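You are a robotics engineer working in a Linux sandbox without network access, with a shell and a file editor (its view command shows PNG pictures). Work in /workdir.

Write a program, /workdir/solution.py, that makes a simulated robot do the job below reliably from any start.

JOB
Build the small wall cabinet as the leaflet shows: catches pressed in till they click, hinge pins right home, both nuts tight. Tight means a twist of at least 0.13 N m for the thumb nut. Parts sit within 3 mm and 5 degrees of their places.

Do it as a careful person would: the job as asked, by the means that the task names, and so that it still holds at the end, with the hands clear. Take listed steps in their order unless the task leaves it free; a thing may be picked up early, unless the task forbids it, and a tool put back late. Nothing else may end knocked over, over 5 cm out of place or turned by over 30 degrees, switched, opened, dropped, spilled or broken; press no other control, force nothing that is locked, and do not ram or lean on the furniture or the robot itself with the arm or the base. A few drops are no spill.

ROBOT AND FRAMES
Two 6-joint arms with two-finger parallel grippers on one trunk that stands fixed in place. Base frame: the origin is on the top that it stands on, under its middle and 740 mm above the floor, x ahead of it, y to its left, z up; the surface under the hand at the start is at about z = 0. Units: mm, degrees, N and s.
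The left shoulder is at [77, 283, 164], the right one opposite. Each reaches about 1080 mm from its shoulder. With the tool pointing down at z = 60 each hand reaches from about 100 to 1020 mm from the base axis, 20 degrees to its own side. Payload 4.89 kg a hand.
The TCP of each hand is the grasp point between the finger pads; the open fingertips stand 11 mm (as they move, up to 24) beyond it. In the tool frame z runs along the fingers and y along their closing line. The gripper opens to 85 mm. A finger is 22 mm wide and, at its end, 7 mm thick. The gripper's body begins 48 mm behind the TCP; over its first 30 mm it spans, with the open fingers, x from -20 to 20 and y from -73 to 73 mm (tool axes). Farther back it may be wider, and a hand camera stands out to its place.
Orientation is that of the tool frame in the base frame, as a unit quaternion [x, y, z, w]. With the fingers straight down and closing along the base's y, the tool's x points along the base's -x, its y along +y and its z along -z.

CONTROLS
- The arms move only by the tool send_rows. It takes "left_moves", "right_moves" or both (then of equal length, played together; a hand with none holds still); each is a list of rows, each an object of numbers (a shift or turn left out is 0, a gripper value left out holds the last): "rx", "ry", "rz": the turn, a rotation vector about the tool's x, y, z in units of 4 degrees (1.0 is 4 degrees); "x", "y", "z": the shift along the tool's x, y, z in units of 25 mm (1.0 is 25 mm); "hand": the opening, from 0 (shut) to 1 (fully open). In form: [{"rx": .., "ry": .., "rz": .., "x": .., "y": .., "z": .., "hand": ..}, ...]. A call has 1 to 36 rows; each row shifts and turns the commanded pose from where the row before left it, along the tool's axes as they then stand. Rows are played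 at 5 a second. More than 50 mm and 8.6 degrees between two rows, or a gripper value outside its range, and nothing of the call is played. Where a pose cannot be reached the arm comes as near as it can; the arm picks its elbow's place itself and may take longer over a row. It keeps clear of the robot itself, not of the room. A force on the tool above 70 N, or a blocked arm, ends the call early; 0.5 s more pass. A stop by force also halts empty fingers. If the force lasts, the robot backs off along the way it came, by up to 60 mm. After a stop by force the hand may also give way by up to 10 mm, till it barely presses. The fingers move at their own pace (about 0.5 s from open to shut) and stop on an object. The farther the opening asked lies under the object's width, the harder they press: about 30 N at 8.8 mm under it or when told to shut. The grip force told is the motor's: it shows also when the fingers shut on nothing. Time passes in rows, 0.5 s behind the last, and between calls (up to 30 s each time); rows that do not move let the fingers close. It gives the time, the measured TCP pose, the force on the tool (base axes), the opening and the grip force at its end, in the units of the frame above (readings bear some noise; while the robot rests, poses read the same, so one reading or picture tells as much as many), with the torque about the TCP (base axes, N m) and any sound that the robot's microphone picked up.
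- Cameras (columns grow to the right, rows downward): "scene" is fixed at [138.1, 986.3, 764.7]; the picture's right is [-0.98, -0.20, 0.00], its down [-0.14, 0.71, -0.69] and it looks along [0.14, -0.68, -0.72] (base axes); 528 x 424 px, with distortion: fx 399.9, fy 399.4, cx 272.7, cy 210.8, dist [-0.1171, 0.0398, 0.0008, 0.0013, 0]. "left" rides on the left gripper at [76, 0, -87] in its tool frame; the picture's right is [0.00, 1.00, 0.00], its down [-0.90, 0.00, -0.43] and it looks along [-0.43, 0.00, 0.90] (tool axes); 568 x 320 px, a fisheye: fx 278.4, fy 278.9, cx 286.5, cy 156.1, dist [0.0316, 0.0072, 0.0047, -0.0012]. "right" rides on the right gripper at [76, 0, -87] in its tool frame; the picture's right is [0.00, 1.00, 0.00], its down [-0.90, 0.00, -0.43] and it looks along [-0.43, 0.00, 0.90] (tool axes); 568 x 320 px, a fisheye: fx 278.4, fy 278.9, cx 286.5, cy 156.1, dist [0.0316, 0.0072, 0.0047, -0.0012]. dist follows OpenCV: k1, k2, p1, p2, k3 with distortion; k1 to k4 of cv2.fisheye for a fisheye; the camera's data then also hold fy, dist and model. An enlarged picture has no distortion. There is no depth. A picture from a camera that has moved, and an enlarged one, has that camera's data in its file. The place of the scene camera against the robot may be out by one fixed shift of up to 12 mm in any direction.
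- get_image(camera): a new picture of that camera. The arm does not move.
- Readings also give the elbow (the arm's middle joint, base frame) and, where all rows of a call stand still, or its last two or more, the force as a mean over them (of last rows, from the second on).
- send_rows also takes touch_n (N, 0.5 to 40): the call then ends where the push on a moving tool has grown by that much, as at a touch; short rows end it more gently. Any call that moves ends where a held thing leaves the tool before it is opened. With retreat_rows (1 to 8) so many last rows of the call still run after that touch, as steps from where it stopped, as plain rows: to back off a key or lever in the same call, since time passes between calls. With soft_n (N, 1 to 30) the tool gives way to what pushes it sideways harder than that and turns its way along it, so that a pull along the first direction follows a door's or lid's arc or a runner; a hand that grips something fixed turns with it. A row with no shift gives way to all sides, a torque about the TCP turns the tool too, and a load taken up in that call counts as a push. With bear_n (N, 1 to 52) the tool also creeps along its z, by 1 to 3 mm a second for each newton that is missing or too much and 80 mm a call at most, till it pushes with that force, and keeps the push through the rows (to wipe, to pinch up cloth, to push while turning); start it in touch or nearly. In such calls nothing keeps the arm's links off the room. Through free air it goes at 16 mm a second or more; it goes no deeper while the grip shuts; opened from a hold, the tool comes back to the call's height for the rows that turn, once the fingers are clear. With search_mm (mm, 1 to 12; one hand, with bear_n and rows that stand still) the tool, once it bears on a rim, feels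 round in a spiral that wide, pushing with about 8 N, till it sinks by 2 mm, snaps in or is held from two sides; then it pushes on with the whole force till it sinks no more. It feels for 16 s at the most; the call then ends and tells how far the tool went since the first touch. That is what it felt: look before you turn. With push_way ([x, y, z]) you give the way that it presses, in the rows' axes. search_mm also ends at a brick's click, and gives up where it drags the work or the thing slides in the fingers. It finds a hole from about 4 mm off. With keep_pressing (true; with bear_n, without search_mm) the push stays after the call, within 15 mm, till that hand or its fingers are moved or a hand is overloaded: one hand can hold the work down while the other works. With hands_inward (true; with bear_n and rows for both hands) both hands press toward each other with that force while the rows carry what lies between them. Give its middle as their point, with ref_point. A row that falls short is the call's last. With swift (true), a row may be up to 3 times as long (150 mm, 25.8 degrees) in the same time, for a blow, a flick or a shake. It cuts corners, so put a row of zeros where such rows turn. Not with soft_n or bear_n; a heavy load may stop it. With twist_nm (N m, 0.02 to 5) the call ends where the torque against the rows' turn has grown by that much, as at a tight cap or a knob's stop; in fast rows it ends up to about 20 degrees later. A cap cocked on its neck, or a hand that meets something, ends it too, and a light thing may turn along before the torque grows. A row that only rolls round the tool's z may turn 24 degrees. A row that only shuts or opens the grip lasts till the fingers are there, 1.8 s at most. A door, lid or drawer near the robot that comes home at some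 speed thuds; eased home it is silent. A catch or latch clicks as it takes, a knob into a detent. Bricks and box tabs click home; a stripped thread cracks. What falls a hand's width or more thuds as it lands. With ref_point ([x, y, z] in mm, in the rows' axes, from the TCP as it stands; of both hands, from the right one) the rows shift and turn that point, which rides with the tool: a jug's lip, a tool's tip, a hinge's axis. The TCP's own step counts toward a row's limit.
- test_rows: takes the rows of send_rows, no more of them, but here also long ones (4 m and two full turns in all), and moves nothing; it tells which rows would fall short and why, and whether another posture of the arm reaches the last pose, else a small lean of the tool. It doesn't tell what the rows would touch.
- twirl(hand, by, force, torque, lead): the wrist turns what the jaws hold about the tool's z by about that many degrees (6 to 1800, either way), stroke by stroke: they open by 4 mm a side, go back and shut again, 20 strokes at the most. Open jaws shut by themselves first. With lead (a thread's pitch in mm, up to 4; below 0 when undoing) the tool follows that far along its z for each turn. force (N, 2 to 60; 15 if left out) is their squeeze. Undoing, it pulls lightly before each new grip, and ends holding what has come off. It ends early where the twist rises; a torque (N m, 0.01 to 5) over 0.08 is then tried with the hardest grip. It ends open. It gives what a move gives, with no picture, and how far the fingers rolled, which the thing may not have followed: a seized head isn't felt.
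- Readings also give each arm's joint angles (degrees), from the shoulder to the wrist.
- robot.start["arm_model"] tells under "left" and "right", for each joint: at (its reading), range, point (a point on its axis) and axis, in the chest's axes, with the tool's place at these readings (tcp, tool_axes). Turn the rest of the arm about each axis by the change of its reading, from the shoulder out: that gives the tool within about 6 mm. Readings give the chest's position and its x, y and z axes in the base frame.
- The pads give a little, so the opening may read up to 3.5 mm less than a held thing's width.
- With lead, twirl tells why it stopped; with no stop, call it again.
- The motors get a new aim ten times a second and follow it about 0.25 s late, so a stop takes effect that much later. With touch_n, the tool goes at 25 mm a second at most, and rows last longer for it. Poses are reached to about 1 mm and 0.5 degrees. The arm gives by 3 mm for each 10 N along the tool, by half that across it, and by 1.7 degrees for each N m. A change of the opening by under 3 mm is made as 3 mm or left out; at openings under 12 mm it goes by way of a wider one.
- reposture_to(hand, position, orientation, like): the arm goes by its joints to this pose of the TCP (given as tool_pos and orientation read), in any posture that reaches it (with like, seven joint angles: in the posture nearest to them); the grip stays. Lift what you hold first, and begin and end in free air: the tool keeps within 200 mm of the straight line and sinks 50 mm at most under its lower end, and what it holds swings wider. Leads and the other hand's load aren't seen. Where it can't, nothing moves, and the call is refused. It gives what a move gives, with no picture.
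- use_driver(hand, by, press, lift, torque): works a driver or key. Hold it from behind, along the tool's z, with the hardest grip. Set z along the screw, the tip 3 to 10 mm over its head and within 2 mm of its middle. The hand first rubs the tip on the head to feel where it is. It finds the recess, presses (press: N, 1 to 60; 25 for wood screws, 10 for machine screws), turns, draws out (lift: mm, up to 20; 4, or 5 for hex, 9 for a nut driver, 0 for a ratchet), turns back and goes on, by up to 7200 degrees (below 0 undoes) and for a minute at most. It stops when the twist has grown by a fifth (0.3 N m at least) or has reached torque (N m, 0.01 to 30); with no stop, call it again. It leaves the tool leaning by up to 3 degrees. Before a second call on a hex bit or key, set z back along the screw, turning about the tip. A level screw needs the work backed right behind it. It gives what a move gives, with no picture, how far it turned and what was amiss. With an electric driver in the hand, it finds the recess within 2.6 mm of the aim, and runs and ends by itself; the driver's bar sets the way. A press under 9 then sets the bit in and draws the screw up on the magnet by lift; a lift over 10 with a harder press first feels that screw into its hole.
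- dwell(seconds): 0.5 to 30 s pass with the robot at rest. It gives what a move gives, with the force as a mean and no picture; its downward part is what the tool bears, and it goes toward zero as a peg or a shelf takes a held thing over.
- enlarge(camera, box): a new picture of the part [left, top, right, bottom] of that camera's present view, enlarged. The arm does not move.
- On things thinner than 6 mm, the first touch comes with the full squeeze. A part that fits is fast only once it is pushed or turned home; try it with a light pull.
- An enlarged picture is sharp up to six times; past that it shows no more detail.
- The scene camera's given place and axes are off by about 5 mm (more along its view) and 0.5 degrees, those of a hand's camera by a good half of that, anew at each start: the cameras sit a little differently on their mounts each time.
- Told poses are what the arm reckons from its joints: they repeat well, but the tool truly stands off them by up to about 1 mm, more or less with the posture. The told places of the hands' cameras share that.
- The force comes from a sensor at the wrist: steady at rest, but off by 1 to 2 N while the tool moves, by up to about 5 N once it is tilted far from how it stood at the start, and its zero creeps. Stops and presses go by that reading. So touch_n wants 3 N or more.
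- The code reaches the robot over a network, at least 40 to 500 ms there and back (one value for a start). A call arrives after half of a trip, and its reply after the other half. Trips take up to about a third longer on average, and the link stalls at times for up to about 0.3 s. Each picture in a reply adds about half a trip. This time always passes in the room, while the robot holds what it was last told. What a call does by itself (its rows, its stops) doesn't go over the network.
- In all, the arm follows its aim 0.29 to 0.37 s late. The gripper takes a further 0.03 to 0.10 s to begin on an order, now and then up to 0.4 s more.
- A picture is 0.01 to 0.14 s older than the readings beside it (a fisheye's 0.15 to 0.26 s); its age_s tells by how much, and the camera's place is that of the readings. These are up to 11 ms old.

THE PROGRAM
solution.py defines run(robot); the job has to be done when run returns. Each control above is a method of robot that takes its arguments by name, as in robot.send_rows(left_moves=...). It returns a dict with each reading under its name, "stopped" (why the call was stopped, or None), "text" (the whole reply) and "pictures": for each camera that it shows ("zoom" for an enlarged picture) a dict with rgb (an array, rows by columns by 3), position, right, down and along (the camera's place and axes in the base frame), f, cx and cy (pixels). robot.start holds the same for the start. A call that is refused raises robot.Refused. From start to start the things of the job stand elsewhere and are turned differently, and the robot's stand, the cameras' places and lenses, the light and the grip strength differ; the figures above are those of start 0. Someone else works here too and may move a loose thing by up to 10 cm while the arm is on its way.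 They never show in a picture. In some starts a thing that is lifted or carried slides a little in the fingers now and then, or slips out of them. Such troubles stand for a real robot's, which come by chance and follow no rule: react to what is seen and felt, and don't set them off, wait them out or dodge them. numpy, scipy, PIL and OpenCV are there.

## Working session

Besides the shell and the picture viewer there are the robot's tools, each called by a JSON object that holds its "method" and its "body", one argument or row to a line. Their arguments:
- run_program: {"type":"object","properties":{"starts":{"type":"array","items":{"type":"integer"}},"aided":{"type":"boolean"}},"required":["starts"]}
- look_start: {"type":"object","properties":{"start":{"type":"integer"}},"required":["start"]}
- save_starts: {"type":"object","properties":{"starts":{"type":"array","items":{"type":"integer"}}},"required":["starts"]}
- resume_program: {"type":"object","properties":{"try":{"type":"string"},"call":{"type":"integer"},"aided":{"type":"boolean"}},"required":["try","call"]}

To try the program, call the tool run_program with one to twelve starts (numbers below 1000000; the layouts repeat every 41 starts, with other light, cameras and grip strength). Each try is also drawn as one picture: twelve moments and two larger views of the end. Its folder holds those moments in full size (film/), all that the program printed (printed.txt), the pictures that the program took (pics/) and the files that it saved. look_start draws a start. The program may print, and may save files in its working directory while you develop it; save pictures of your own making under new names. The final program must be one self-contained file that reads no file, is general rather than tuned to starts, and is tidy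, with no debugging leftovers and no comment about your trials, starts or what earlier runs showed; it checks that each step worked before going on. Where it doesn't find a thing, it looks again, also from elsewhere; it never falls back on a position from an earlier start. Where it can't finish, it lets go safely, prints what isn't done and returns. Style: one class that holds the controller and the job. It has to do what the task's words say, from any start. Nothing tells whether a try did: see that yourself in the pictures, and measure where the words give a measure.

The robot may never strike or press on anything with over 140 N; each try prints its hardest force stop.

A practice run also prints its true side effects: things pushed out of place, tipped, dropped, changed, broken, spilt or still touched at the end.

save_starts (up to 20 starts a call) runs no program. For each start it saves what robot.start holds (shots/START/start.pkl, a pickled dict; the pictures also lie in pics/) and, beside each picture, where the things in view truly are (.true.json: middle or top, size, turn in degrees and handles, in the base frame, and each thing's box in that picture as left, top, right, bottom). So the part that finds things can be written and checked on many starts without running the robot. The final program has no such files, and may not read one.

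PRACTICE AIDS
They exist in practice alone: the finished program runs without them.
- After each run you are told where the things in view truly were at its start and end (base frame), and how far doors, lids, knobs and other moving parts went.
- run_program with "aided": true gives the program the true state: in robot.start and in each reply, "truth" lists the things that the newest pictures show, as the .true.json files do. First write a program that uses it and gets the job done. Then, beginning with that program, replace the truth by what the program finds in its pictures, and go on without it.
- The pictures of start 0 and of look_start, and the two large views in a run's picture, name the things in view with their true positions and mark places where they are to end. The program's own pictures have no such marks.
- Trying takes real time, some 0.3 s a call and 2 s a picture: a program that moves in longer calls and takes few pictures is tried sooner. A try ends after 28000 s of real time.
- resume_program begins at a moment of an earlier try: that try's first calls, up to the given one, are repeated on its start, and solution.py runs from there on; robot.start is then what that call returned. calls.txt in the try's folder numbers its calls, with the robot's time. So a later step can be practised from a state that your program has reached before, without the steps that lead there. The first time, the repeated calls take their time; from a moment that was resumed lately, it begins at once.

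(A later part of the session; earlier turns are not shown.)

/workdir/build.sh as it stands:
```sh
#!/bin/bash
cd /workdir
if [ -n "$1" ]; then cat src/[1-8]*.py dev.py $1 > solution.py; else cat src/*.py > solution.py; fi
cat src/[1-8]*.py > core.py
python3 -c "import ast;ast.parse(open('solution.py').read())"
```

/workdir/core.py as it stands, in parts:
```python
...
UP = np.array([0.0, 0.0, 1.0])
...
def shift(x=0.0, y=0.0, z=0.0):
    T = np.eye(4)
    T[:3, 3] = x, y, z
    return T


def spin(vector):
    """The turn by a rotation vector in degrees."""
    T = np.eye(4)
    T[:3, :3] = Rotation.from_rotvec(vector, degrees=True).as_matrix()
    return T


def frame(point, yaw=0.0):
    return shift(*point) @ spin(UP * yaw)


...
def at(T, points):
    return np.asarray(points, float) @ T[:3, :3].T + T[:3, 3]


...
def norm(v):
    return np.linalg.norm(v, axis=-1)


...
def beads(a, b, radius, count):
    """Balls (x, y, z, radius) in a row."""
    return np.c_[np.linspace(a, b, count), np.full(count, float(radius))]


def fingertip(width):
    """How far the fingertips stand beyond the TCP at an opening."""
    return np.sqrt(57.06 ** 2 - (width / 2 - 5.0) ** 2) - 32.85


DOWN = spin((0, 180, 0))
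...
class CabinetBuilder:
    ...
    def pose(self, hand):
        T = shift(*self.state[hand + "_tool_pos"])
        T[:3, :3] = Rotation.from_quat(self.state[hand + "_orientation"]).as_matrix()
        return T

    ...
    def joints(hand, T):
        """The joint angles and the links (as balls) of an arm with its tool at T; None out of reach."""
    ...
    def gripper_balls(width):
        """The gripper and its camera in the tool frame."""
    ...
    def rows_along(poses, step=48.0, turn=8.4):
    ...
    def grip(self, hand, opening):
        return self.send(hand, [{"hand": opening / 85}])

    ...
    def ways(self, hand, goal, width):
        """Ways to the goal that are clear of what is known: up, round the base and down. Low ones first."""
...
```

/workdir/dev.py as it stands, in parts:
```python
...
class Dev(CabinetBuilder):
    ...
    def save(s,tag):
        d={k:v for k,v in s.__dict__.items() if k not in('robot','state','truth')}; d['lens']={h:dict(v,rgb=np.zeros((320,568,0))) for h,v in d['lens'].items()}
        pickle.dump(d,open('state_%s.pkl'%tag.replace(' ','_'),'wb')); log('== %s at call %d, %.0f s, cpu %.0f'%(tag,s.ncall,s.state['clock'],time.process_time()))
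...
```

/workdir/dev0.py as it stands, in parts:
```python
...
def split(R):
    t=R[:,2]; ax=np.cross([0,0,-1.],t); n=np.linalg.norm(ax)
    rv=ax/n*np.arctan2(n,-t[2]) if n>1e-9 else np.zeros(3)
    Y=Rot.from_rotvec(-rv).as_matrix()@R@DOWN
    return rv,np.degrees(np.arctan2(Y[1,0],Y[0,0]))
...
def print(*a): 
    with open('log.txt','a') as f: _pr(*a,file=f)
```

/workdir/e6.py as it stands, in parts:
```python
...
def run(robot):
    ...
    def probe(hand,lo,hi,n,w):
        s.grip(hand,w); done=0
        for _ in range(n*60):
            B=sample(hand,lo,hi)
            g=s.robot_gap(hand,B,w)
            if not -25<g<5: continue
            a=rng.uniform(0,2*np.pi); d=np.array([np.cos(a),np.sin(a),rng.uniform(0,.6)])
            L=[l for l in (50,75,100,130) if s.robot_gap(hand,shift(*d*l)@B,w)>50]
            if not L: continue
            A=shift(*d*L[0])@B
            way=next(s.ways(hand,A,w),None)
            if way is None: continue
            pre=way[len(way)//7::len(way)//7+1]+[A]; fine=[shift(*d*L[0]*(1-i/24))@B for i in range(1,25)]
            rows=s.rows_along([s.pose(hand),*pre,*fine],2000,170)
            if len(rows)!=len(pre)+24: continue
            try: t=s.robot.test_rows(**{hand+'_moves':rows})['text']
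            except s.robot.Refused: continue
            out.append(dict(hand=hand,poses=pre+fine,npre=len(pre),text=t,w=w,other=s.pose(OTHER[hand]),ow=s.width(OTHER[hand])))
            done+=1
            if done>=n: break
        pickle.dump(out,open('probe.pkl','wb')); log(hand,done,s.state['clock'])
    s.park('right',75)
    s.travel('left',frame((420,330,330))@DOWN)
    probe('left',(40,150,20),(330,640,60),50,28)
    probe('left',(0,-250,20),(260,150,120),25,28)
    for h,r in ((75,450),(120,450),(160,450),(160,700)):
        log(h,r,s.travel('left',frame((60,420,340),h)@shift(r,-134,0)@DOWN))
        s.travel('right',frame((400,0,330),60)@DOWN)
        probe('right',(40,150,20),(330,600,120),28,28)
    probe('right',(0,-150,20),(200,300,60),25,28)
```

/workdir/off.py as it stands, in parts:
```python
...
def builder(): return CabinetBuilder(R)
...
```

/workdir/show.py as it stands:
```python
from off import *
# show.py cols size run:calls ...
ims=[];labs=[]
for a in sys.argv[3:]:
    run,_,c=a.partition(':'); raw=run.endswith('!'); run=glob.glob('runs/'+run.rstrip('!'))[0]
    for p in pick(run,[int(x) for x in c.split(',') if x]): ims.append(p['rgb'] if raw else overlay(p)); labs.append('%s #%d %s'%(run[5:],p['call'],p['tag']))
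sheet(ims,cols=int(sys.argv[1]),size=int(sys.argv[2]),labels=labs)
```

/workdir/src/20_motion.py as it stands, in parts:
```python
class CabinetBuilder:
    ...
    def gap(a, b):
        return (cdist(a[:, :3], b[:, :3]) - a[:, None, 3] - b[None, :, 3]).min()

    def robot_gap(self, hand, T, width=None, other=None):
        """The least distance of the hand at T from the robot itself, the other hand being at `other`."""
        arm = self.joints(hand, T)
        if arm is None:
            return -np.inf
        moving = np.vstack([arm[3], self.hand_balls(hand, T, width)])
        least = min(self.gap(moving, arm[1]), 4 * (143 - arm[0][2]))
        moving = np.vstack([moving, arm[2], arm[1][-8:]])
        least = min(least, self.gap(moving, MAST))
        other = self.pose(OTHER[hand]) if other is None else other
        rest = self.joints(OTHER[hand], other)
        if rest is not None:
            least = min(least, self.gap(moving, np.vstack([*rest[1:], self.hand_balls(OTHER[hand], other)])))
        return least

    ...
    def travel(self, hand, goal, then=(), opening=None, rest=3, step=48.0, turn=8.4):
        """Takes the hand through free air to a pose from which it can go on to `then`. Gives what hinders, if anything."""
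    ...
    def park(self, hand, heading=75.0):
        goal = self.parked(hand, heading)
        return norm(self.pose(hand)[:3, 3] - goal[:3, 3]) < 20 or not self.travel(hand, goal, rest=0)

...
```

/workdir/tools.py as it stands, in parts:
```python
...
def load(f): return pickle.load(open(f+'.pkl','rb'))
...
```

```bash
cd /workdir && cat > t5.py <<'EOF'
from off import *
s=builder(); rec=pickle.load(open('rec.pkl','rb'))
for why,key,c,d,T in rec:
    if key=='mast' and c[1] in('elb','up') and 'body' in why:
        q,inner,mid,out=s.joints(d['hand'],T); print(d['hand'][0],round(c[0]),q[:3].round(),mid[0,:3].round(),mid[2,:3].round(),T[:3,3].round())
EOF
python3 t5.py | sort -k2 -n | awk 'NR%2'; python3 - <<'EOF'
from PIL import Image
import glob
fs=sorted(glob.glob('/workdir/runs/019_start17/film/*'))
print(fs[:3],len(fs))
a=Image.open('/workdir/start0/pics/000_scene.png').resize((792,636)); b=Image.open(fs[0]); b=b.resize((792,792*b.height//b.width))
m=Image.new('RGB',(1584,640)); m.paste(a,(0,0)); m.paste(b,(792,0)); m.save('/workdir/view/a.png')
EOF
```

```text
r 33 [83. 43. 79.] [ -40. -117.  477.] [  97. -135.  477.] [ 98. 283.  35.]
r 37 [79. 43. 80.] [ -23. -111.  476.] [ 113. -136.  476.] [178. 238.  44.]
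r 44 [79. 41. 91.] [ -21. -118.  483.] [ 114. -145.  483.] [172. 328.  63.]
r 48 [85. 39. 86.] [ -52. -139.  493.] [  86. -153.  493.] [ -8. 280.  28.]
r 54 [71. 45. 71.] [ 25. -90. 463.] [ 156. -134.  463.] [172. 337.  49.]
r 59 [72. 43. 74.] [  18. -102.  475.] [ 150. -145.  475.] [161. 323.  53.]
r 60 [79. 38. 87.] [ -24. -138.  500.] [ 112. -165.  500.] [ 64. 273.  32.]
r 61 [75. 39. 85.] [  -4. -125.  494.] [ 129. -161.  494.] [109. 284.  32.]
r 62 [74. 40. 74.] [   4. -119.  490.] [ 137. -158.  490.] [137. 320.  91.]
r 63 [69. 45. 70.] [ 36. -90. 464.] [ 165. -138.  464.] [ 67. 277.  60.]
r 80 [74. 35. 94.] [  -3. -146.  511.] [ 130. -185.  511.] [ 55. 296.  53.]
r 83 [72. 35. 93.] [   2. -146.  512.] [ 133. -188.  512.] [ 72. 301.  61.]
r 86 [64. 49. 66.] [ 74. -73. 445.] [ 199. -133.  445.] [169. 423. 100.]
r 89 [64. 45. 71.] [ 68. -89. 464.] [ 192. -149.  464.] [149. 386.  98.]
r 92 [70. 34. 98.] [  11. -149.  516.] [ 140. -196.  516.] [109. 339. 105.]
r 102 [ 66.  34. 101.] [  29. -146.  516.] [ 155. -202.  516.] [135. 317.  85.]
r 103 [60. 52. 67.] [104. -62. 428.] [ 224. -130.  428.] [172. 425.  93.]
r 106 [59. 54. 63.] [118. -52. 411.] [ 236. -123.  411.] [185. 415.  66.]
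r 107 [61. 48. 64.] [ 96. -76. 447.] [ 216. -144.  447.] [139. 343. 103.]
['/workdir/runs/019_start17/film/00_0s.png', '/workdir/runs/019_start17/film/01_15s.png', '/workdir/runs/019_start17/film/02_22s.png'] 12
```

View /workdir/view/a.png

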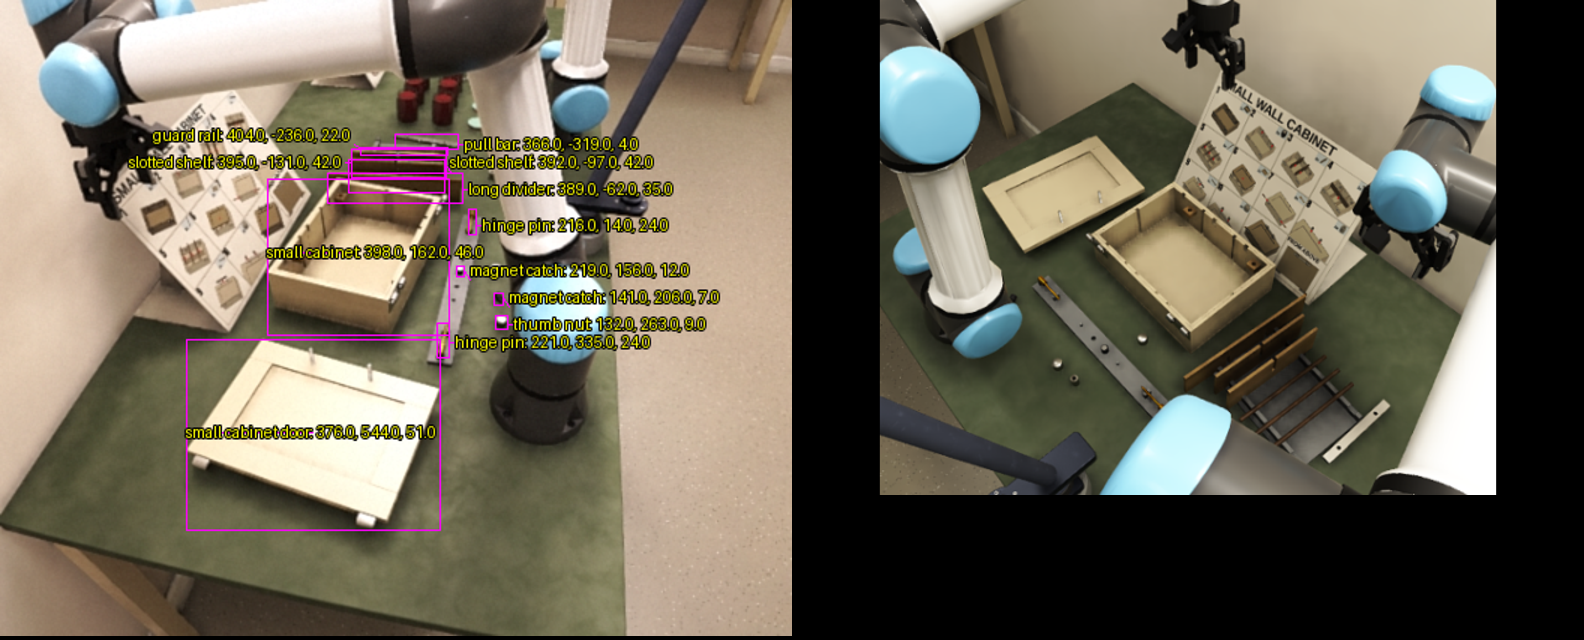

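```bash
cd /workdir && cat > t5.py <<'EOF'
from off import *
from scipy.optimize import least_squares
s=builder(); rec=pickle.load(open('rec.pkl','rb'))
NAMES=['col']*5+['sh']*4+['up']*10+['elb']*3+['fore']*9+['w1']*4+['w2']*3+['w3']*4
S=[]
for why,key,c,d,T in rec:
    if 'other' in why: continue
    a=s.joints(d['hand'],T); g=s.gripper_balls(d['w']); B=np.vstack([*a[1:],np.c_[at(T,g[:,:3]),g[:,3]]])
    S.append((why!='ok',B,NAMES+['body']*3+['cam']*3+['fing']*(len(g)-6)))
def gaps(p,B):
    M=np.c_[np.linspace((p[0],0,20),(p[1],0,800),60),np.linspace(p[2],p[3],60)]
    G=cdist(B[:,:3],M[:,:3])-B[:,None,3]-M[None,:,3]; i,j=np.unravel_index(G.argmin(),G.shape); return G[i,j],i,M[j,2]
def res(p): return [gaps(p,B)[0] if hit else min(gaps(p,B)[0],0) for hit,B,_ in S]
r=least_squares(res,[0,0,45,45],loss='soft_l1',f_scale=5); print(r.x)
import collections; o=collections.defaultdict(list)
for hit,B,n in S:
    g,i,z=gaps(r.x,B)
    if hit or g<0: o[hit,n[i]].append((round(g),round(z/10)))
for k,v in o.items(): print(k,' '.join('%d@%d'%x for x in sorted(v)))
EOF
python3 t5.py
```

```text
[  6.25 -97.51 -25.06 149.15]
(True, 'w3') 0@22
(True, 'w1') -39@31 -34@32 -32@30 -29@28 -27@32 -25@31 -21@27 -19@31 -16@28 -15@30 -14@31 -14@32 -12@28 -8@21 -6@30 -5@27 -3@30 -1@28 -1@32 0@26 0@26 2@27 3@30 5@27 7@21 8@23 13@19 28@32 29@31
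(True, 'w2') -44@34 -39@30 -27@34 -17@26 -8@28 -4@31 4@18 5@34 6@32 8@28 18@30
(True, 'fing') 0@18 14@15 14@15 17@15 27@13 45@14
(False, 'w1') -47@35 -46@36 -44@34 -5@22
(True, 'elb') -27@50 -24@48 -24@50 -22@46 -21@50 -18@51 -16@48 -13@50 -12@51 -9@46 -9@48 -8@51 -7@52 -5@52 -4@52 -3@40 -3@52 -2@52 -2@52 1@54 3@54 5@52 8@51 9@48 9@52 9@54 10@55 11@54 11@55 13@52 13@55 14@46 15@48 15@55 17@55 20@54 21@56 23@55 25@50 25@51 26@54 34@47 36@47 37@44 49@43
(True, 'cam') -2@17 9@14 12@14 25@15 27@19 35@10
(False, 'elb') -21@50
(False, 'fore') -3@34
(False, 'w2') -22@28
```

```bash
cd /workdir && python3 - <<'EOF'
t=open('t5.py').read()
t=t.replace("""    M=np.c_[np.linspace((p[0],0,20),(p[1],0,800),60),np.linspace(p[2],p[3],60)]""","""    M=np.vstack([beads((p[0],0,20),(p[1],0,800),p[2],60),beads((p[3],0,p[4]),(p[5],0,p[6]),p[7],20)])""")
t=t.replace("""r=least_squares(res,[0,0,45,45],loss='soft_l1',f_scale=5); print(r.x)""","""rs=[least_squares(res,[-15,-180,50,*x0],loss='soft_l1',f_scale=5) for x0 in ((0,500,-50,550,60),(50,500,0,700,40),(50,450,-90,450,30),(0,600,0,650,120))]
for r in rs: print(r.x,r.cost)
r=min(rs,key=lambda r:r.cost)""")
open('t5.py','w').write(t)
EOF
python3 t5.py
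```

```text
[   -9.51  -204.8     50.4    258.13   598.7  -1169.07   611.98   109.7 ] 1743.840916401517
[  -9.51 -202.98   49.68  322.05  633.01  -73.79  778.27  196.99] 1341.5607361644643
[  -9.51 -204.8    50.4   159.47  598.92 -147.15  606.01  109.16] 1773.611988374803
[  -9.59 -202.06   49.2   449.32  595.49 -851.55 1078.3   205.63] 1319.4071460486275
(True, 'w3') 2@19 6@17
(True, 'w1') -11@24 -10@13 -8@18 -6@28 -3@27 -3@27 -1@24 -1@27 1@30 2@24 2@26 2@27 3@18 4@30 5@28 5@30 6@26 6@27 6@28 7@19 7@23 8@23 8@23
(False, 'cam') -3@13
(True, 'body') 13@11
(True, 'fing') -7@13 -6@13 -6@17 -5@14 -3@13 -3@14 -1@9 0@14 1@13 3@6 7@9 9@5 9@7 9@11 10@5 12@3 14@2
(True, 'cam') -20@13 -17@13 -14@15 -13@13 -10@13 -2@9 -2@13 1@7
(True, 'elb') -6@67 -6@70 -5@67 -5@67 -5@67 -5@70 -4@67 -4@67 -4@70 -3@67 -3@67 -2@65 -2@65 -2@67 -2@70 -2@70 -2@70 -2@70 -1@70 -1@70 -1@70 -1@70 0@70 0@70 1@65 1@67 1@67 1@70 1@70 1@70 1@70 2@67 2@70 2@70 2@70 3@70 3@70 4@65 4@70 4@70 4@70 5@70 6@70 7@70 10@65 27@65
(False, 'w1') -9@18 -6@17 -3@23 -2@22 -1@19 0@32
(True, 'w2') -7@27
```

```bash
cd /workdir && python3 - <<'EOF'
p='src/20_motion.py'; s=open(p).read()
s=s.replace("least = min(self.gap(moving, arm[1]), 4 * (143 - arm[0][2]))","least = min(self.gap(moving, arm[1]), 4 * (162 - arm[0][2]))")
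open(p,'w').write(s)
t=open('e6.py').read()
t=t[:t.index("    s.park('right',75)")]+"""    s.park('right',75)
    s.travel('left',frame((420,330,330))@DOWN)
    probe('left',(40,200,20),(300,640,60),130,28)
    probe('left',(100,200,60),(330,640,220),50,28)
"""
t=t.replace("if not -25<g<5","if not -25<g<0").replace("n*60","n*200")
open('e6.py','w').write(t)
EOF
./build.sh e6.py
```

```text
(no output)
```

{"method": "run_program", "body": {
  "starts": [12]
}}

```text
start 12: the program ran to its end; ended at 79 s after 186 calls; force stops 0; side effects: none; picture: runs/021_start12/film.png
truly, at the start (base frame, mm): small cabinet middle [408.0, 117.0, 46.0], turned -88.0 degrees; slotted shelf middle [345.0, -192.0, 42.0], turned 20.0 degrees; slotted shelf middle [358.0, -225.0, 42.0], turned 20.0 degrees; long divider middle [333.0, -160.0, 35.0], turned 20.0 degrees; guard rail middle [370.0, -258.0, 22.0], turned -70.0 degrees; guard rail middle [382.0, -291.0, 22.0], turned -70.0 degrees; guard rail middle [394.0, -324.0, 22.0], turned -70.0 degrees; small cabinet door middle [447.0, 510.0, 51.0], turned -160.0 degrees; hinge pin middle [231.0, 285.0, 24.0], turned 17.0 degrees; spacer middle [358.0, 303.0, 10.0], turned 82.0 degrees; hinge pin middle [244.0, -36.0, 24.0], turned 167.0 degrees; spacer middle [168.0, 144.0, 10.0], turned 2.0 degrees; pull bar middle [406.0, -356.0, 22.0], turned 20.0 degrees; magnet catch middle [237.0, 143.0, 12.0], turned -88.0 degrees; thumb nut middle [108.0, 239.0, 9.0], turned 78.0 degrees; magnet catch middle [150.0, 202.0, 7.0], turned 47.0 degrees
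truly, at the end (base frame, mm): small cabinet middle [408.0, 117.0, 46.0], turned -88.0 degrees; slotted shelf middle [345.0, -192.0, 42.0], turned 20.0 degrees; slotted shelf middle [358.0, -225.0, 42.0], turned 20.0 degrees; long divider middle [333.0, -160.0, 35.0], turned 20.0 degrees; guard rail middle [370.0, -258.0, 22.0], turned -70.0 degrees; guard rail middle [382.0, -291.0, 22.0], turned -70.0 degrees; guard rail middle [394.0, -324.0, 22.0], turned -70.0 degrees; small cabinet door middle [447.0, 510.0, 51.0], turned -160.0 degrees; hinge pin middle [231.0, 285.0, 24.0], turned 17.0 degrees; spacer middle [358.0, 303.0, 10.0], turned 82.0 degrees; hinge pin middle [244.0, -36.0, 24.0], turned 167.0 degrees; spacer middle [168.0, 144.0, 10.0], turned 2.0 degrees; pull bar middle [406.0, -356.0, 22.0], turned 20.0 degrees; magnet catch middle [237.0, 143.0, 12.0], turned -88.0 degrees; thumb nut middle [108.0, 239.0, 9.0], turned 78.0 degrees; magnet catch middle [150.0, 202.0, 7.0], turned 47.0 degrees
```

```bash
cd /workdir && cat > t4.py <<'EOF'
from off import *
import re, collections
s=builder()
D=sum((pickle.load(open(f,'rb')) for f in glob.glob('runs/021_*/probe.pkl')),[])
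NAMES=['col']*5+['sh']*4+['up']*10+['elb']*3+['fore']*9+['w1']*4+['w2']*3+['w3']*4
def balls(h,T,w):
    a=s.joints(h,T); g=s.gripper_balls(w); 
    return np.vstack([*a[1:],np.c_[at(T,g[:,:3]),g[:,3]]]),NAMES+['body']*3+['cam']*3+['fing']*(len(g)-6),a[0]
res=collections.defaultdict(list); rec=[]
for d in D:
    m=re.search(r'\(row (\d+): ([^;]*);',d['text'])
    if not m: k,why=len(d['poses']),'ok'
    else: k,why=int(m.group(1))-1,m.group(2)[-22:]
    if why!='ok' and k<=d['npre']: res['early '+why].append(k-d['npre']); continue
    T=d['poses'][min(k,len(d['poses'])-1)]
    if s.joints(d['hand'],T) is None: res['noik '+why].append(0); continue
    A,na,q=balls(d['hand'],T,d['w'])
    def near(A,na,B,nb):
        G=cdist(A[:,:3],B[:,:3])-A[:,None,3]-B[None,:,3]; i,j=np.unravel_index(G.argmin(),G.shape); return G[i,j],na[i],nb[j]
    c=near(A[31:],na[31:],A[:19],na[:19])
    res[why,c[1],c[2]].append((round(c[0]),round(q[2])))
for k,v in sorted(res.items(),key=str): print(k,' '.join('%d@%d'%x if type(x)==tuple else str(x) for x in sorted(v)))
EOF
python3 t4.py
```

```text
early  meet the robot's body -2 -1 -1
noik (1 is at the shoulder) 0 0 0 0 0 0 0 0
(" meet the robot's body", 'body', 'sh') 38@159 41@154 42@154 42@159 44@152 47@153
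(" meet the robot's body", 'cam', 'sh') -4@158 -3@159 -2@156 0@157 2@154 3@152 4@152 5@159 6@159 7@155 8@156 8@159 9@158 9@159 13@150 13@150 13@156 13@157 14@149 14@156 15@150 15@151 15@152 15@152 15@153 16@150 16@151 16@154 17@149 17@150 17@155 17@158 18@154 18@154 19@158 20@142 20@159 21@159 22@154 22@155 22@159 23@159 23@159 23@160 31@159 31@159 32@159 35@159 35@160 36@159 39@144 43@160 54@149 62@151
(" meet the robot's body", 'fing', 'col') 20@145 21@146 22@146 22@148 24@146 25@149 27@155 29@148 29@148 30@149 31@148 33@145 34@144 34@146 35@146 38@145 38@146 38@155 39@149 39@153 40@153
(" meet the robot's body", 'fing', 'sh') 8@153 16@155 18@147 19@134 19@149 20@150 21@149 21@151 21@154 22@133 22@136 22@152 23@128 23@133 23@136 23@155 23@156 24@136 24@137 24@140 24@148 24@149 24@150 25@137 25@142 25@152 25@154 26@148 26@150 26@153 26@154 26@154 27@148 27@155 27@157 28@142 28@151 28@152 28@153 28@156 29@141 29@145 29@145 29@154 29@154 30@146 30@155 35@160 36@155 39@160 40@151 41@159 42@159 45@159 69@152 73@145
(" meet the robot's body", 'w1', 'col') 41@160 41@160 41@160 42@160 43@160 43@160 43@160 43@160 44@160 44@160 44@160 44@160 45@159 46@159 46@159 46@159 46@159 46@159 47@159 47@159 47@159 48@159 48@159 49@159 49@159 49@159 49@159
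('ok', 'fing', 'sh') 33@151 35@155 55@149 69@139 71@138
```

```bash
cd /workdir && python3 - <<'EOF'
import pickle,numpy as np
L=pickle.load(open('layouts.pkl','rb')); print(type(L),len(L)); 
l=L[17]; print(len(l)); print(l[0] if isinstance(l,list) else l.keys())
import collections
for n in range(30):
    c=collections.Counter(t['name'].split()[-1] for t in L[n])
    near=[(t['name'].split()[-1],round(np.hypot(t['centre'][0]-60,t['centre'][1]-420)),t['centre'][:3]) for t in L[n] if t['name'].split()[-1] in('catch','nut','spacer') and np.hypot(t['centre'][0]-60,t['centre'][1]-420)<160]
    print(n,[(k,c[k]) for k,v in dict(catch=2,nut=2,spacer=2,pin=2,rail=3,shelf=2,divider=1,bar=1,door=1,leaflet=1).items() if c[k]<v],near)
s=pickle.load(open('shots/9/start.pkl','rb')); print([(j['range']) for j in s['arm_model']['left']['joints']])
EOF
```

```text
<class 'dict'> 30
16
{'name': 'small cabinet', 'centre': [437.0, 191.0, 46.0], 'size': [300.0, 234.0, 92.0], 'yaw': -91.0, 'tilt': 0, 'foot_top_z': [0.0, 92.0], 'box': [58, -126, 342, 71]}
0 [('nut', 1), ('leaflet', 0)] []
1 [('nut', 1), ('spacer', 1)] []
2 [('nut', 1), ('leaflet', 0)] [('catch', 158, [215.0, 390.0, 12.0]), ('nut', 119, [156.0, 490.0, 9.0])]
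3 [('nut', 0), ('spacer', 1), ('pin', 0)] []
4 [('nut', 1), ('leaflet', 0)] []
5 [('spacer', 0)] []
6 [('spacer', 1), ('leaflet', 0)] []
7 [('nut', 1), ('leaflet', 0)] []
8 [('spacer', 1), ('leaflet', 0)] []
9 [('nut', 1), ('leaflet', 0)] []
10 [('nut', 1), ('leaflet', 0)] [('catch', 151, [96.0, 273.0, 7.0])]
11 [('nut', 1), ('leaflet', 0)] [('catch', 157, [130.0, 280.0, 7.0])]
12 [('nut', 1), ('leaflet', 0)] []
13 [('nut', 1), ('leaflet', 0)] [('nut', 141, [172.0, 335.0, 9.0])]
14 [('nut', 1), ('leaflet', 0)] []
15 [('nut', 1), ('leaflet', 0)] [('nut', 138, [139.0, 307.0, 9.0])]
16 [('nut', 1), ('leaflet', 0)] []
17 [('nut', 1), ('leaflet', 0)] [('catch', 99, [148.0, 374.0, 7.0])]
18 [('nut', 1), ('leaflet', 0)] [('spacer', 105, [145.0, 358.0, 10.0]), ('catch', 135, [149.0, 319.0, 7.0])]
19 [('spacer', 1), ('leaflet', 0)] []
20 [('nut', 1), ('leaflet', 0)] []
21 [('nut', 1), ('leaflet', 0)] []
22 [('spacer', 1), ('leaflet', 0)] []
23 [('spacer', 1), ('leaflet', 0)] []
24 [('nut', 1), ('leaflet', 0)] []
25 [('nut', 1), ('leaflet', 0)] []
26 [('nut', 1), ('leaflet', 0)] [('spacer', 136, [156.0, 324.0, 10.0])]
27 [('nut', 1), ('leaflet', 0)] []
28 [('nut', 1), ('leaflet', 0)] [('nut', 103, [157.0, 385.0, 9.0])]
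29 [('nut', 1), ('leaflet', 0)] []Traceback (most recent call last):
  File "<stdin>", line 9, in <module>
KeyError: 'joints'
```

```bash
cd /workdir && cat > t5.py <<'EOF'
from off import *
import re
s=builder()
D=sum((pickle.load(open(f,'rb')) for f in glob.glob('runs/02[01]_*/probe.pkl')),[])
o=[]
for d in D:
    m=re.search(r'\(row (\d+): ([^;]*);',d['text'])
    if not m or 'body' not in m.group(2): continue
    k=int(m.group(1))-1
    if k<=d['npre']: continue
    T=d['poses'][k]; g=s.gripper_balls(d['w'])[6:]; P=at(T,g[:,:3]); r=norm(P[:,:2]-(60,420))-g[:,3]
    lim=np.interp(P[:,2],(0,100),(76,62)); i=(r-lim).argmin()
    if r[i]<125 and P[i,2]<110: o.append((round(P[i,2]),round(r[i]),d['hand'][0],i%17,round(np.degrees(np.arctan2(P[i,1]-420,P[i,0]-60)))))
print(' '.join('z%d:r%d%s(%d,%d)'%x for x in sorted(o)))
print(pickle.load(open('shots/9/start.pkl','rb'))['arm_model']['left'])
EOF
python3 t5.py
```

```text
z13:r92l(6,15) z24:r96l(6,86) z26:r100l(6,-77) z33:r100l(3,-67) z34:r100l(0,-65) z34:r104l(0,8) z37:r88l(0,-20) z37:r102r(6,-42) z38:r91l(0,91) z38:r98r(0,-94) z41:r100l(6,77) z43:r100l(0,135) z46:r93r(0,-84) z46:r99r(6,-38) z48:r97r(0,-67) z50:r94l(6,-12) z50:r95l(6,-24) z54:r100l(0,5) z55:r84l(0,-22) z56:r101l(6,67) z57:r99r(0,-91) z58:r97r(0,-7) z59:r90l(6,-18) z59:r96l(0,-94) z59:r96l(6,-7) z59:r98l(6,37) z59:r102r(0,-64) z62:r98l(0,27) z62:r98r(0,-31) z63:r100l(6,58) z65:r94l(6,27) z66:r90l(0,36) z66:r96r(6,-37) z66:r105r(0,-57) z77:r97r(6,-55) z78:r96l(0,-60) z80:r84r(6,-40) z80:r86l(6,-4) z80:r90r(0,-4) z81:r83l(6,-123) z82:r93r(0,-58) z85:r93l(0,-25) z87:r84l(0,95) z87:r86r(6,-40) z88:r76r(6,-55) z90:r67r(0,-27) z90:r82r(6,5) z92:r97r(15,-71) z93:r81r(15,-86) z93:r91r(15,-111) z93:r120r(3,-73) z97:r80r(15,-60) z97:r86r(15,-82) z97:r89r(15,-101) z98:r65r(0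,-61) z99:r82r(15,-12) z99:r92r(15,-99) z104:r87r(15,-111) z104:r88r(15,-121) z109:r89r(16,-71)
{'at': [-4.6, 10.25, 0.0, 79.97, 90.24, 89.97, -4.62], 'range': [[-170.0, 170.0], [-95.0, 112.0], [0.0, 0.0], [2.0, 164.0], [-66.0, 273.0], [-170.0, 170.0], [-175.0, 175.0]], 'point': [[60.0, 420.0, 0.0], [71.1, 282.4, 0.0], [71.1, 282.4, 0.0], [135.9, 419.1, 418.3], [526.7, 450.5, 416.8], [536.9, 324.0, 416.8], [636.6, 331.9, 316.8]], 'axis': [[0.0, 0.0, -1.0], [-0.0802, 0.9968, 0.0], [0.0, 0.0, 0.0], [-0.0802, 0.9968, 0.0], [0.0802, -0.9968, 0.0], [0.9968, 0.0802, 0.0004], [-0.0004, 0.0005, 1.0]], 'slides': [False, False, False, False, False, False, False], 'tcp': [636.6, 331.9, 174.8], 'tool_axes': [[-1.0, 0.0003, -0.0004], [0.0003, 1.0, -0.0005], [0.0004, -0.0005, -1.0]]}
```

```bash
cd /workdir && cat > e7.py <<'EOF'

import re
def run(robot):
    s=Dev(robot); s.park('right',75); s.travel('left',frame((420,330,330))@DOWN)
    for w in (32,20):
      s.grip('left',w)
      for b in (-60,-27,0,36):
        o=[]
        for lean in (20,35,50,65):
            for flip in (0,180):
                a=np.radians(lean); tipz=1+11*np.sin(a)
                def P(r): return frame((60,420,0),b)@shift(r+11*np.cos(a),0,tipz)@spin((0,lean,0))@spin(UP*flip)@DOWN@shift(z=-fingertip(w))
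                A=P(135)@shift(z=-60)
                if s.joints('left',A) is None: o.append('%d/%d:noik'%(lean,flip)); continue
                way=next(s.ways('left',A,w),None)
                if way is None: o.append('%d/%d:noway'%(lean,flip)); continue
                rs=[135,125,118]+list(range(112,86,-1))
                pre=way[len(way)//5::len(way)//5+1]+[A]
                t=s.robot.test_rows(left_moves=s.rows_along([s.pose('left'),*pre,*map(P,rs)],2000,170))['text']
                m=re.search(r'\(row (\d+): ([^;]*);',t); k=int(m.group(1))-1-len(pre) if m else 99
                o.append('%d/%d:%s'%(lean,flip,'early' if k<1 else rs[min(k,len(rs))-1])+('j' if m and 'joint' in m.group(2) else ''))
        print(w,b,*o)
EOF
./build.sh e7.py
```

```text
(no output)
```

{"method": "run_program", "body": {
  "starts": [17]
}}

```text
start 17: the program ran to its end; ended at 20 s after 70 calls; force stops 0; side effects: none; picture: runs/022_start17/film.png
truly, at the start (base frame, mm): small cabinet middle [437.0, 191.0, 46.0], turned -91.0 degrees; slotted shelf middle [407.0, -57.0, 42.0], turned -6.0 degrees; slotted shelf middle [404.0, -92.0, 42.0], turned -6.0 degrees; long divider middle [411.0, -23.0, 35.0], turned -6.0 degrees; guard rail middle [400.0, -127.0, 22.0], turned -96.0 degrees; guard rail middle [396.0, -162.0, 22.0], turned -96.0 degrees; guard rail middle [392.0, -197.0, 22.0], turned -96.0 degrees; small cabinet door middle [388.0, 534.0, 51.0], turned 173.0 degrees; hinge pin middle [215.0, 333.0, 24.0], turned 15.0 degrees; spacer middle [137.0, 143.0, 10.0], turned -150.0 degrees; hinge pin middle [215.0, 11.0, 24.0], turned 165.0 degrees; spacer middle [219.0, -134.0, 10.0], turned 80.0 degrees; pull bar middle [438.0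, -267.0, 4.0], turned -4.0 degrees; magnet catch middle [148.0, 374.0, 7.0], turned -147.0 degrees; thumb nut middle [133.0, 192.0, 9.0], turned -165.0 degrees; magnet catch middle [215.0, 154.0, 12.0], turned -90.0 degrees
truly, at the end (base frame, mm): small cabinet middle [437.0, 191.0, 46.0], turned -91.0 degrees; slotted shelf middle [407.0, -57.0, 42.0], turned -6.0 degrees; slotted shelf middle [404.0, -92.0, 42.0], turned -6.0 degrees; long divider middle [411.0, -23.0, 35.0], turned -6.0 degrees; guard rail middle [400.0, -127.0, 22.0], turned -96.0 degrees; guard rail middle [396.0, -162.0, 22.0], turned -96.0 degrees; guard rail middle [392.0, -197.0, 22.0], turned -96.0 degrees; small cabinet door middle [388.0, 534.0, 51.0], turned 173.0 degrees; hinge pin middle [215.0, 333.0, 24.0], turned 15.0 degrees; spacer middle [137.0, 143.0, 10.0], turned -150.0 degrees; hinge pin middle [215.0, 11.0, 24.0], turned 165.0 degrees; spacer middle [219.0, -134.0, 10.0], turned 80.0 degrees; pull bar middle [438.0, -267.0, 4.0], turned -4.0 degrees; thumb nut middle [133.0, 192.0, 9.0], turned -165.0 degrees; magnet catch middle [215.0, 154.0, 12.0], turned -90.0 degrees; thumb nut middle [283.0, 126.0, 9.0], turned 108.0 degrees
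32 -60 20/0:135 20/180:135 35/0:87 35/180:87 50/0:87 50/180:87 65/0:87 65/180:87
32 -27 20/0:135 20/180:135 35/0:87 35/180:87 50/0:87 50/180:87 65/0:87 65/180:87
32 0 20/0:135 20/180:135 35/0:87 35/180:87 50/0:87 50/180:87 65/0:87 65/180:87
32 36 20/0:135 20/180:135 35/0:87 35/180:87 50/0:87 50/180:87 65/0:87 65/180:87
20 -60 20/0:135 20/180:135 35/0:87 35/180:87 50/0:87 50/180:87 65/0:87 65/180:87
20 -27 20/0:135 20/180:135 35/0:87 35/180:87 50/0:87 50/180:87 65/0:87 65/180:87
20 0 20/0:135 20/180:135 35/0:87 35/180:87 50/0:87 50/180:87 65/0:87 65/180:87
20 36 20/0:135 20/180:135 35/0:87 35/180:87 50/0:87 50/180:87 65/0:87 65/180:87
```

```bash
cd /workdir && ls runs/019_start5/p*.pkl | sed 's/.*\///; s/.pkl//' | tr '\n' ' ' | tail -c 200; python3 show.py 4 400 '019_start5:449,466,473,491' '019_start12:150,157,194,236' '019_start12:61,62,67,126'
```

```text
p022 p025 p028 p031 p036 p039 p042 p053 p059 p078 p088 p089 p090 p098 p105 p127 p146 p389 p411 p423 p424 p425 p434 p438 p448 p449 p465 p466 p473 p480 p490 p491 p500 p504 p516 p517 p524 p528 p539 p549 Traceback (most recent call last):
  File "/workdir/show.py", line 6, in <module>
    for p in pick(run,[int(x) for x in c.split(',') if x]): ims.append(p['rgb'] if raw else overlay(p)); labs.append('%s #%d %s'%(run[5:],p['call'],p['tag']))
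             ~~~~^^^^^^^^^^^^^^^^^^^^^^^^^^^^^^^^^^^^^^^^^
  File "/workdir/off.py", line 44, in pick
    P={p['call']:p for p in shots(run)}; return [P[c] for c in calls] if calls else list(P.values())
                                                 ~^^^
KeyError: 150
```

```bash
cd /workdir && cat > ls_shots.py <<'EOF'
import sys,glob,pickle,os,itertools
for run in sys.argv[1:]:
    P=sorted((pickle.load(open(f,'rb')) for f in glob.glob('runs/%s/p[0-9]*.pkl'%run)),key=lambda p:p['call'])
    print(run,'; '.join(t+' '+','.join('%d%s'%(p['call'],'h' if any(x[4] for x in p['things']) else '') for p in g) for t,g in itertools.groupby(P,lambda p:p['tag'])))
EOF
python3 ls_shots.py 019_start12;  python3 show.py 4 400 '019_start5:449,466,473,491' '019_start12:149,157,194,236' '019_start12:61,62,67,126' 2>&1 | tail -1
```

```text
019_start12 looking over the table 4,7,10,13,16,19,22,25,28,31,36,39,42; catch 1 47,60h,61h,62h,73; catch 2 77,97,115,125h,126h,127h,134; shelf 1 138,148h,149h,157; shelf 2 161,171h,172h,179; divider 183,193h,194h,201; rail 1 205,215,225,235h,236h,244
KeyError: 67
```

```bash
cd /workdir && python3 show.py 4 400 '019_start5:449,466,473,491' '019_start12:149,157,194,236' '019_start12:61,62,73,244' 2>&1 | tail -1
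```

```text
(no output)
```

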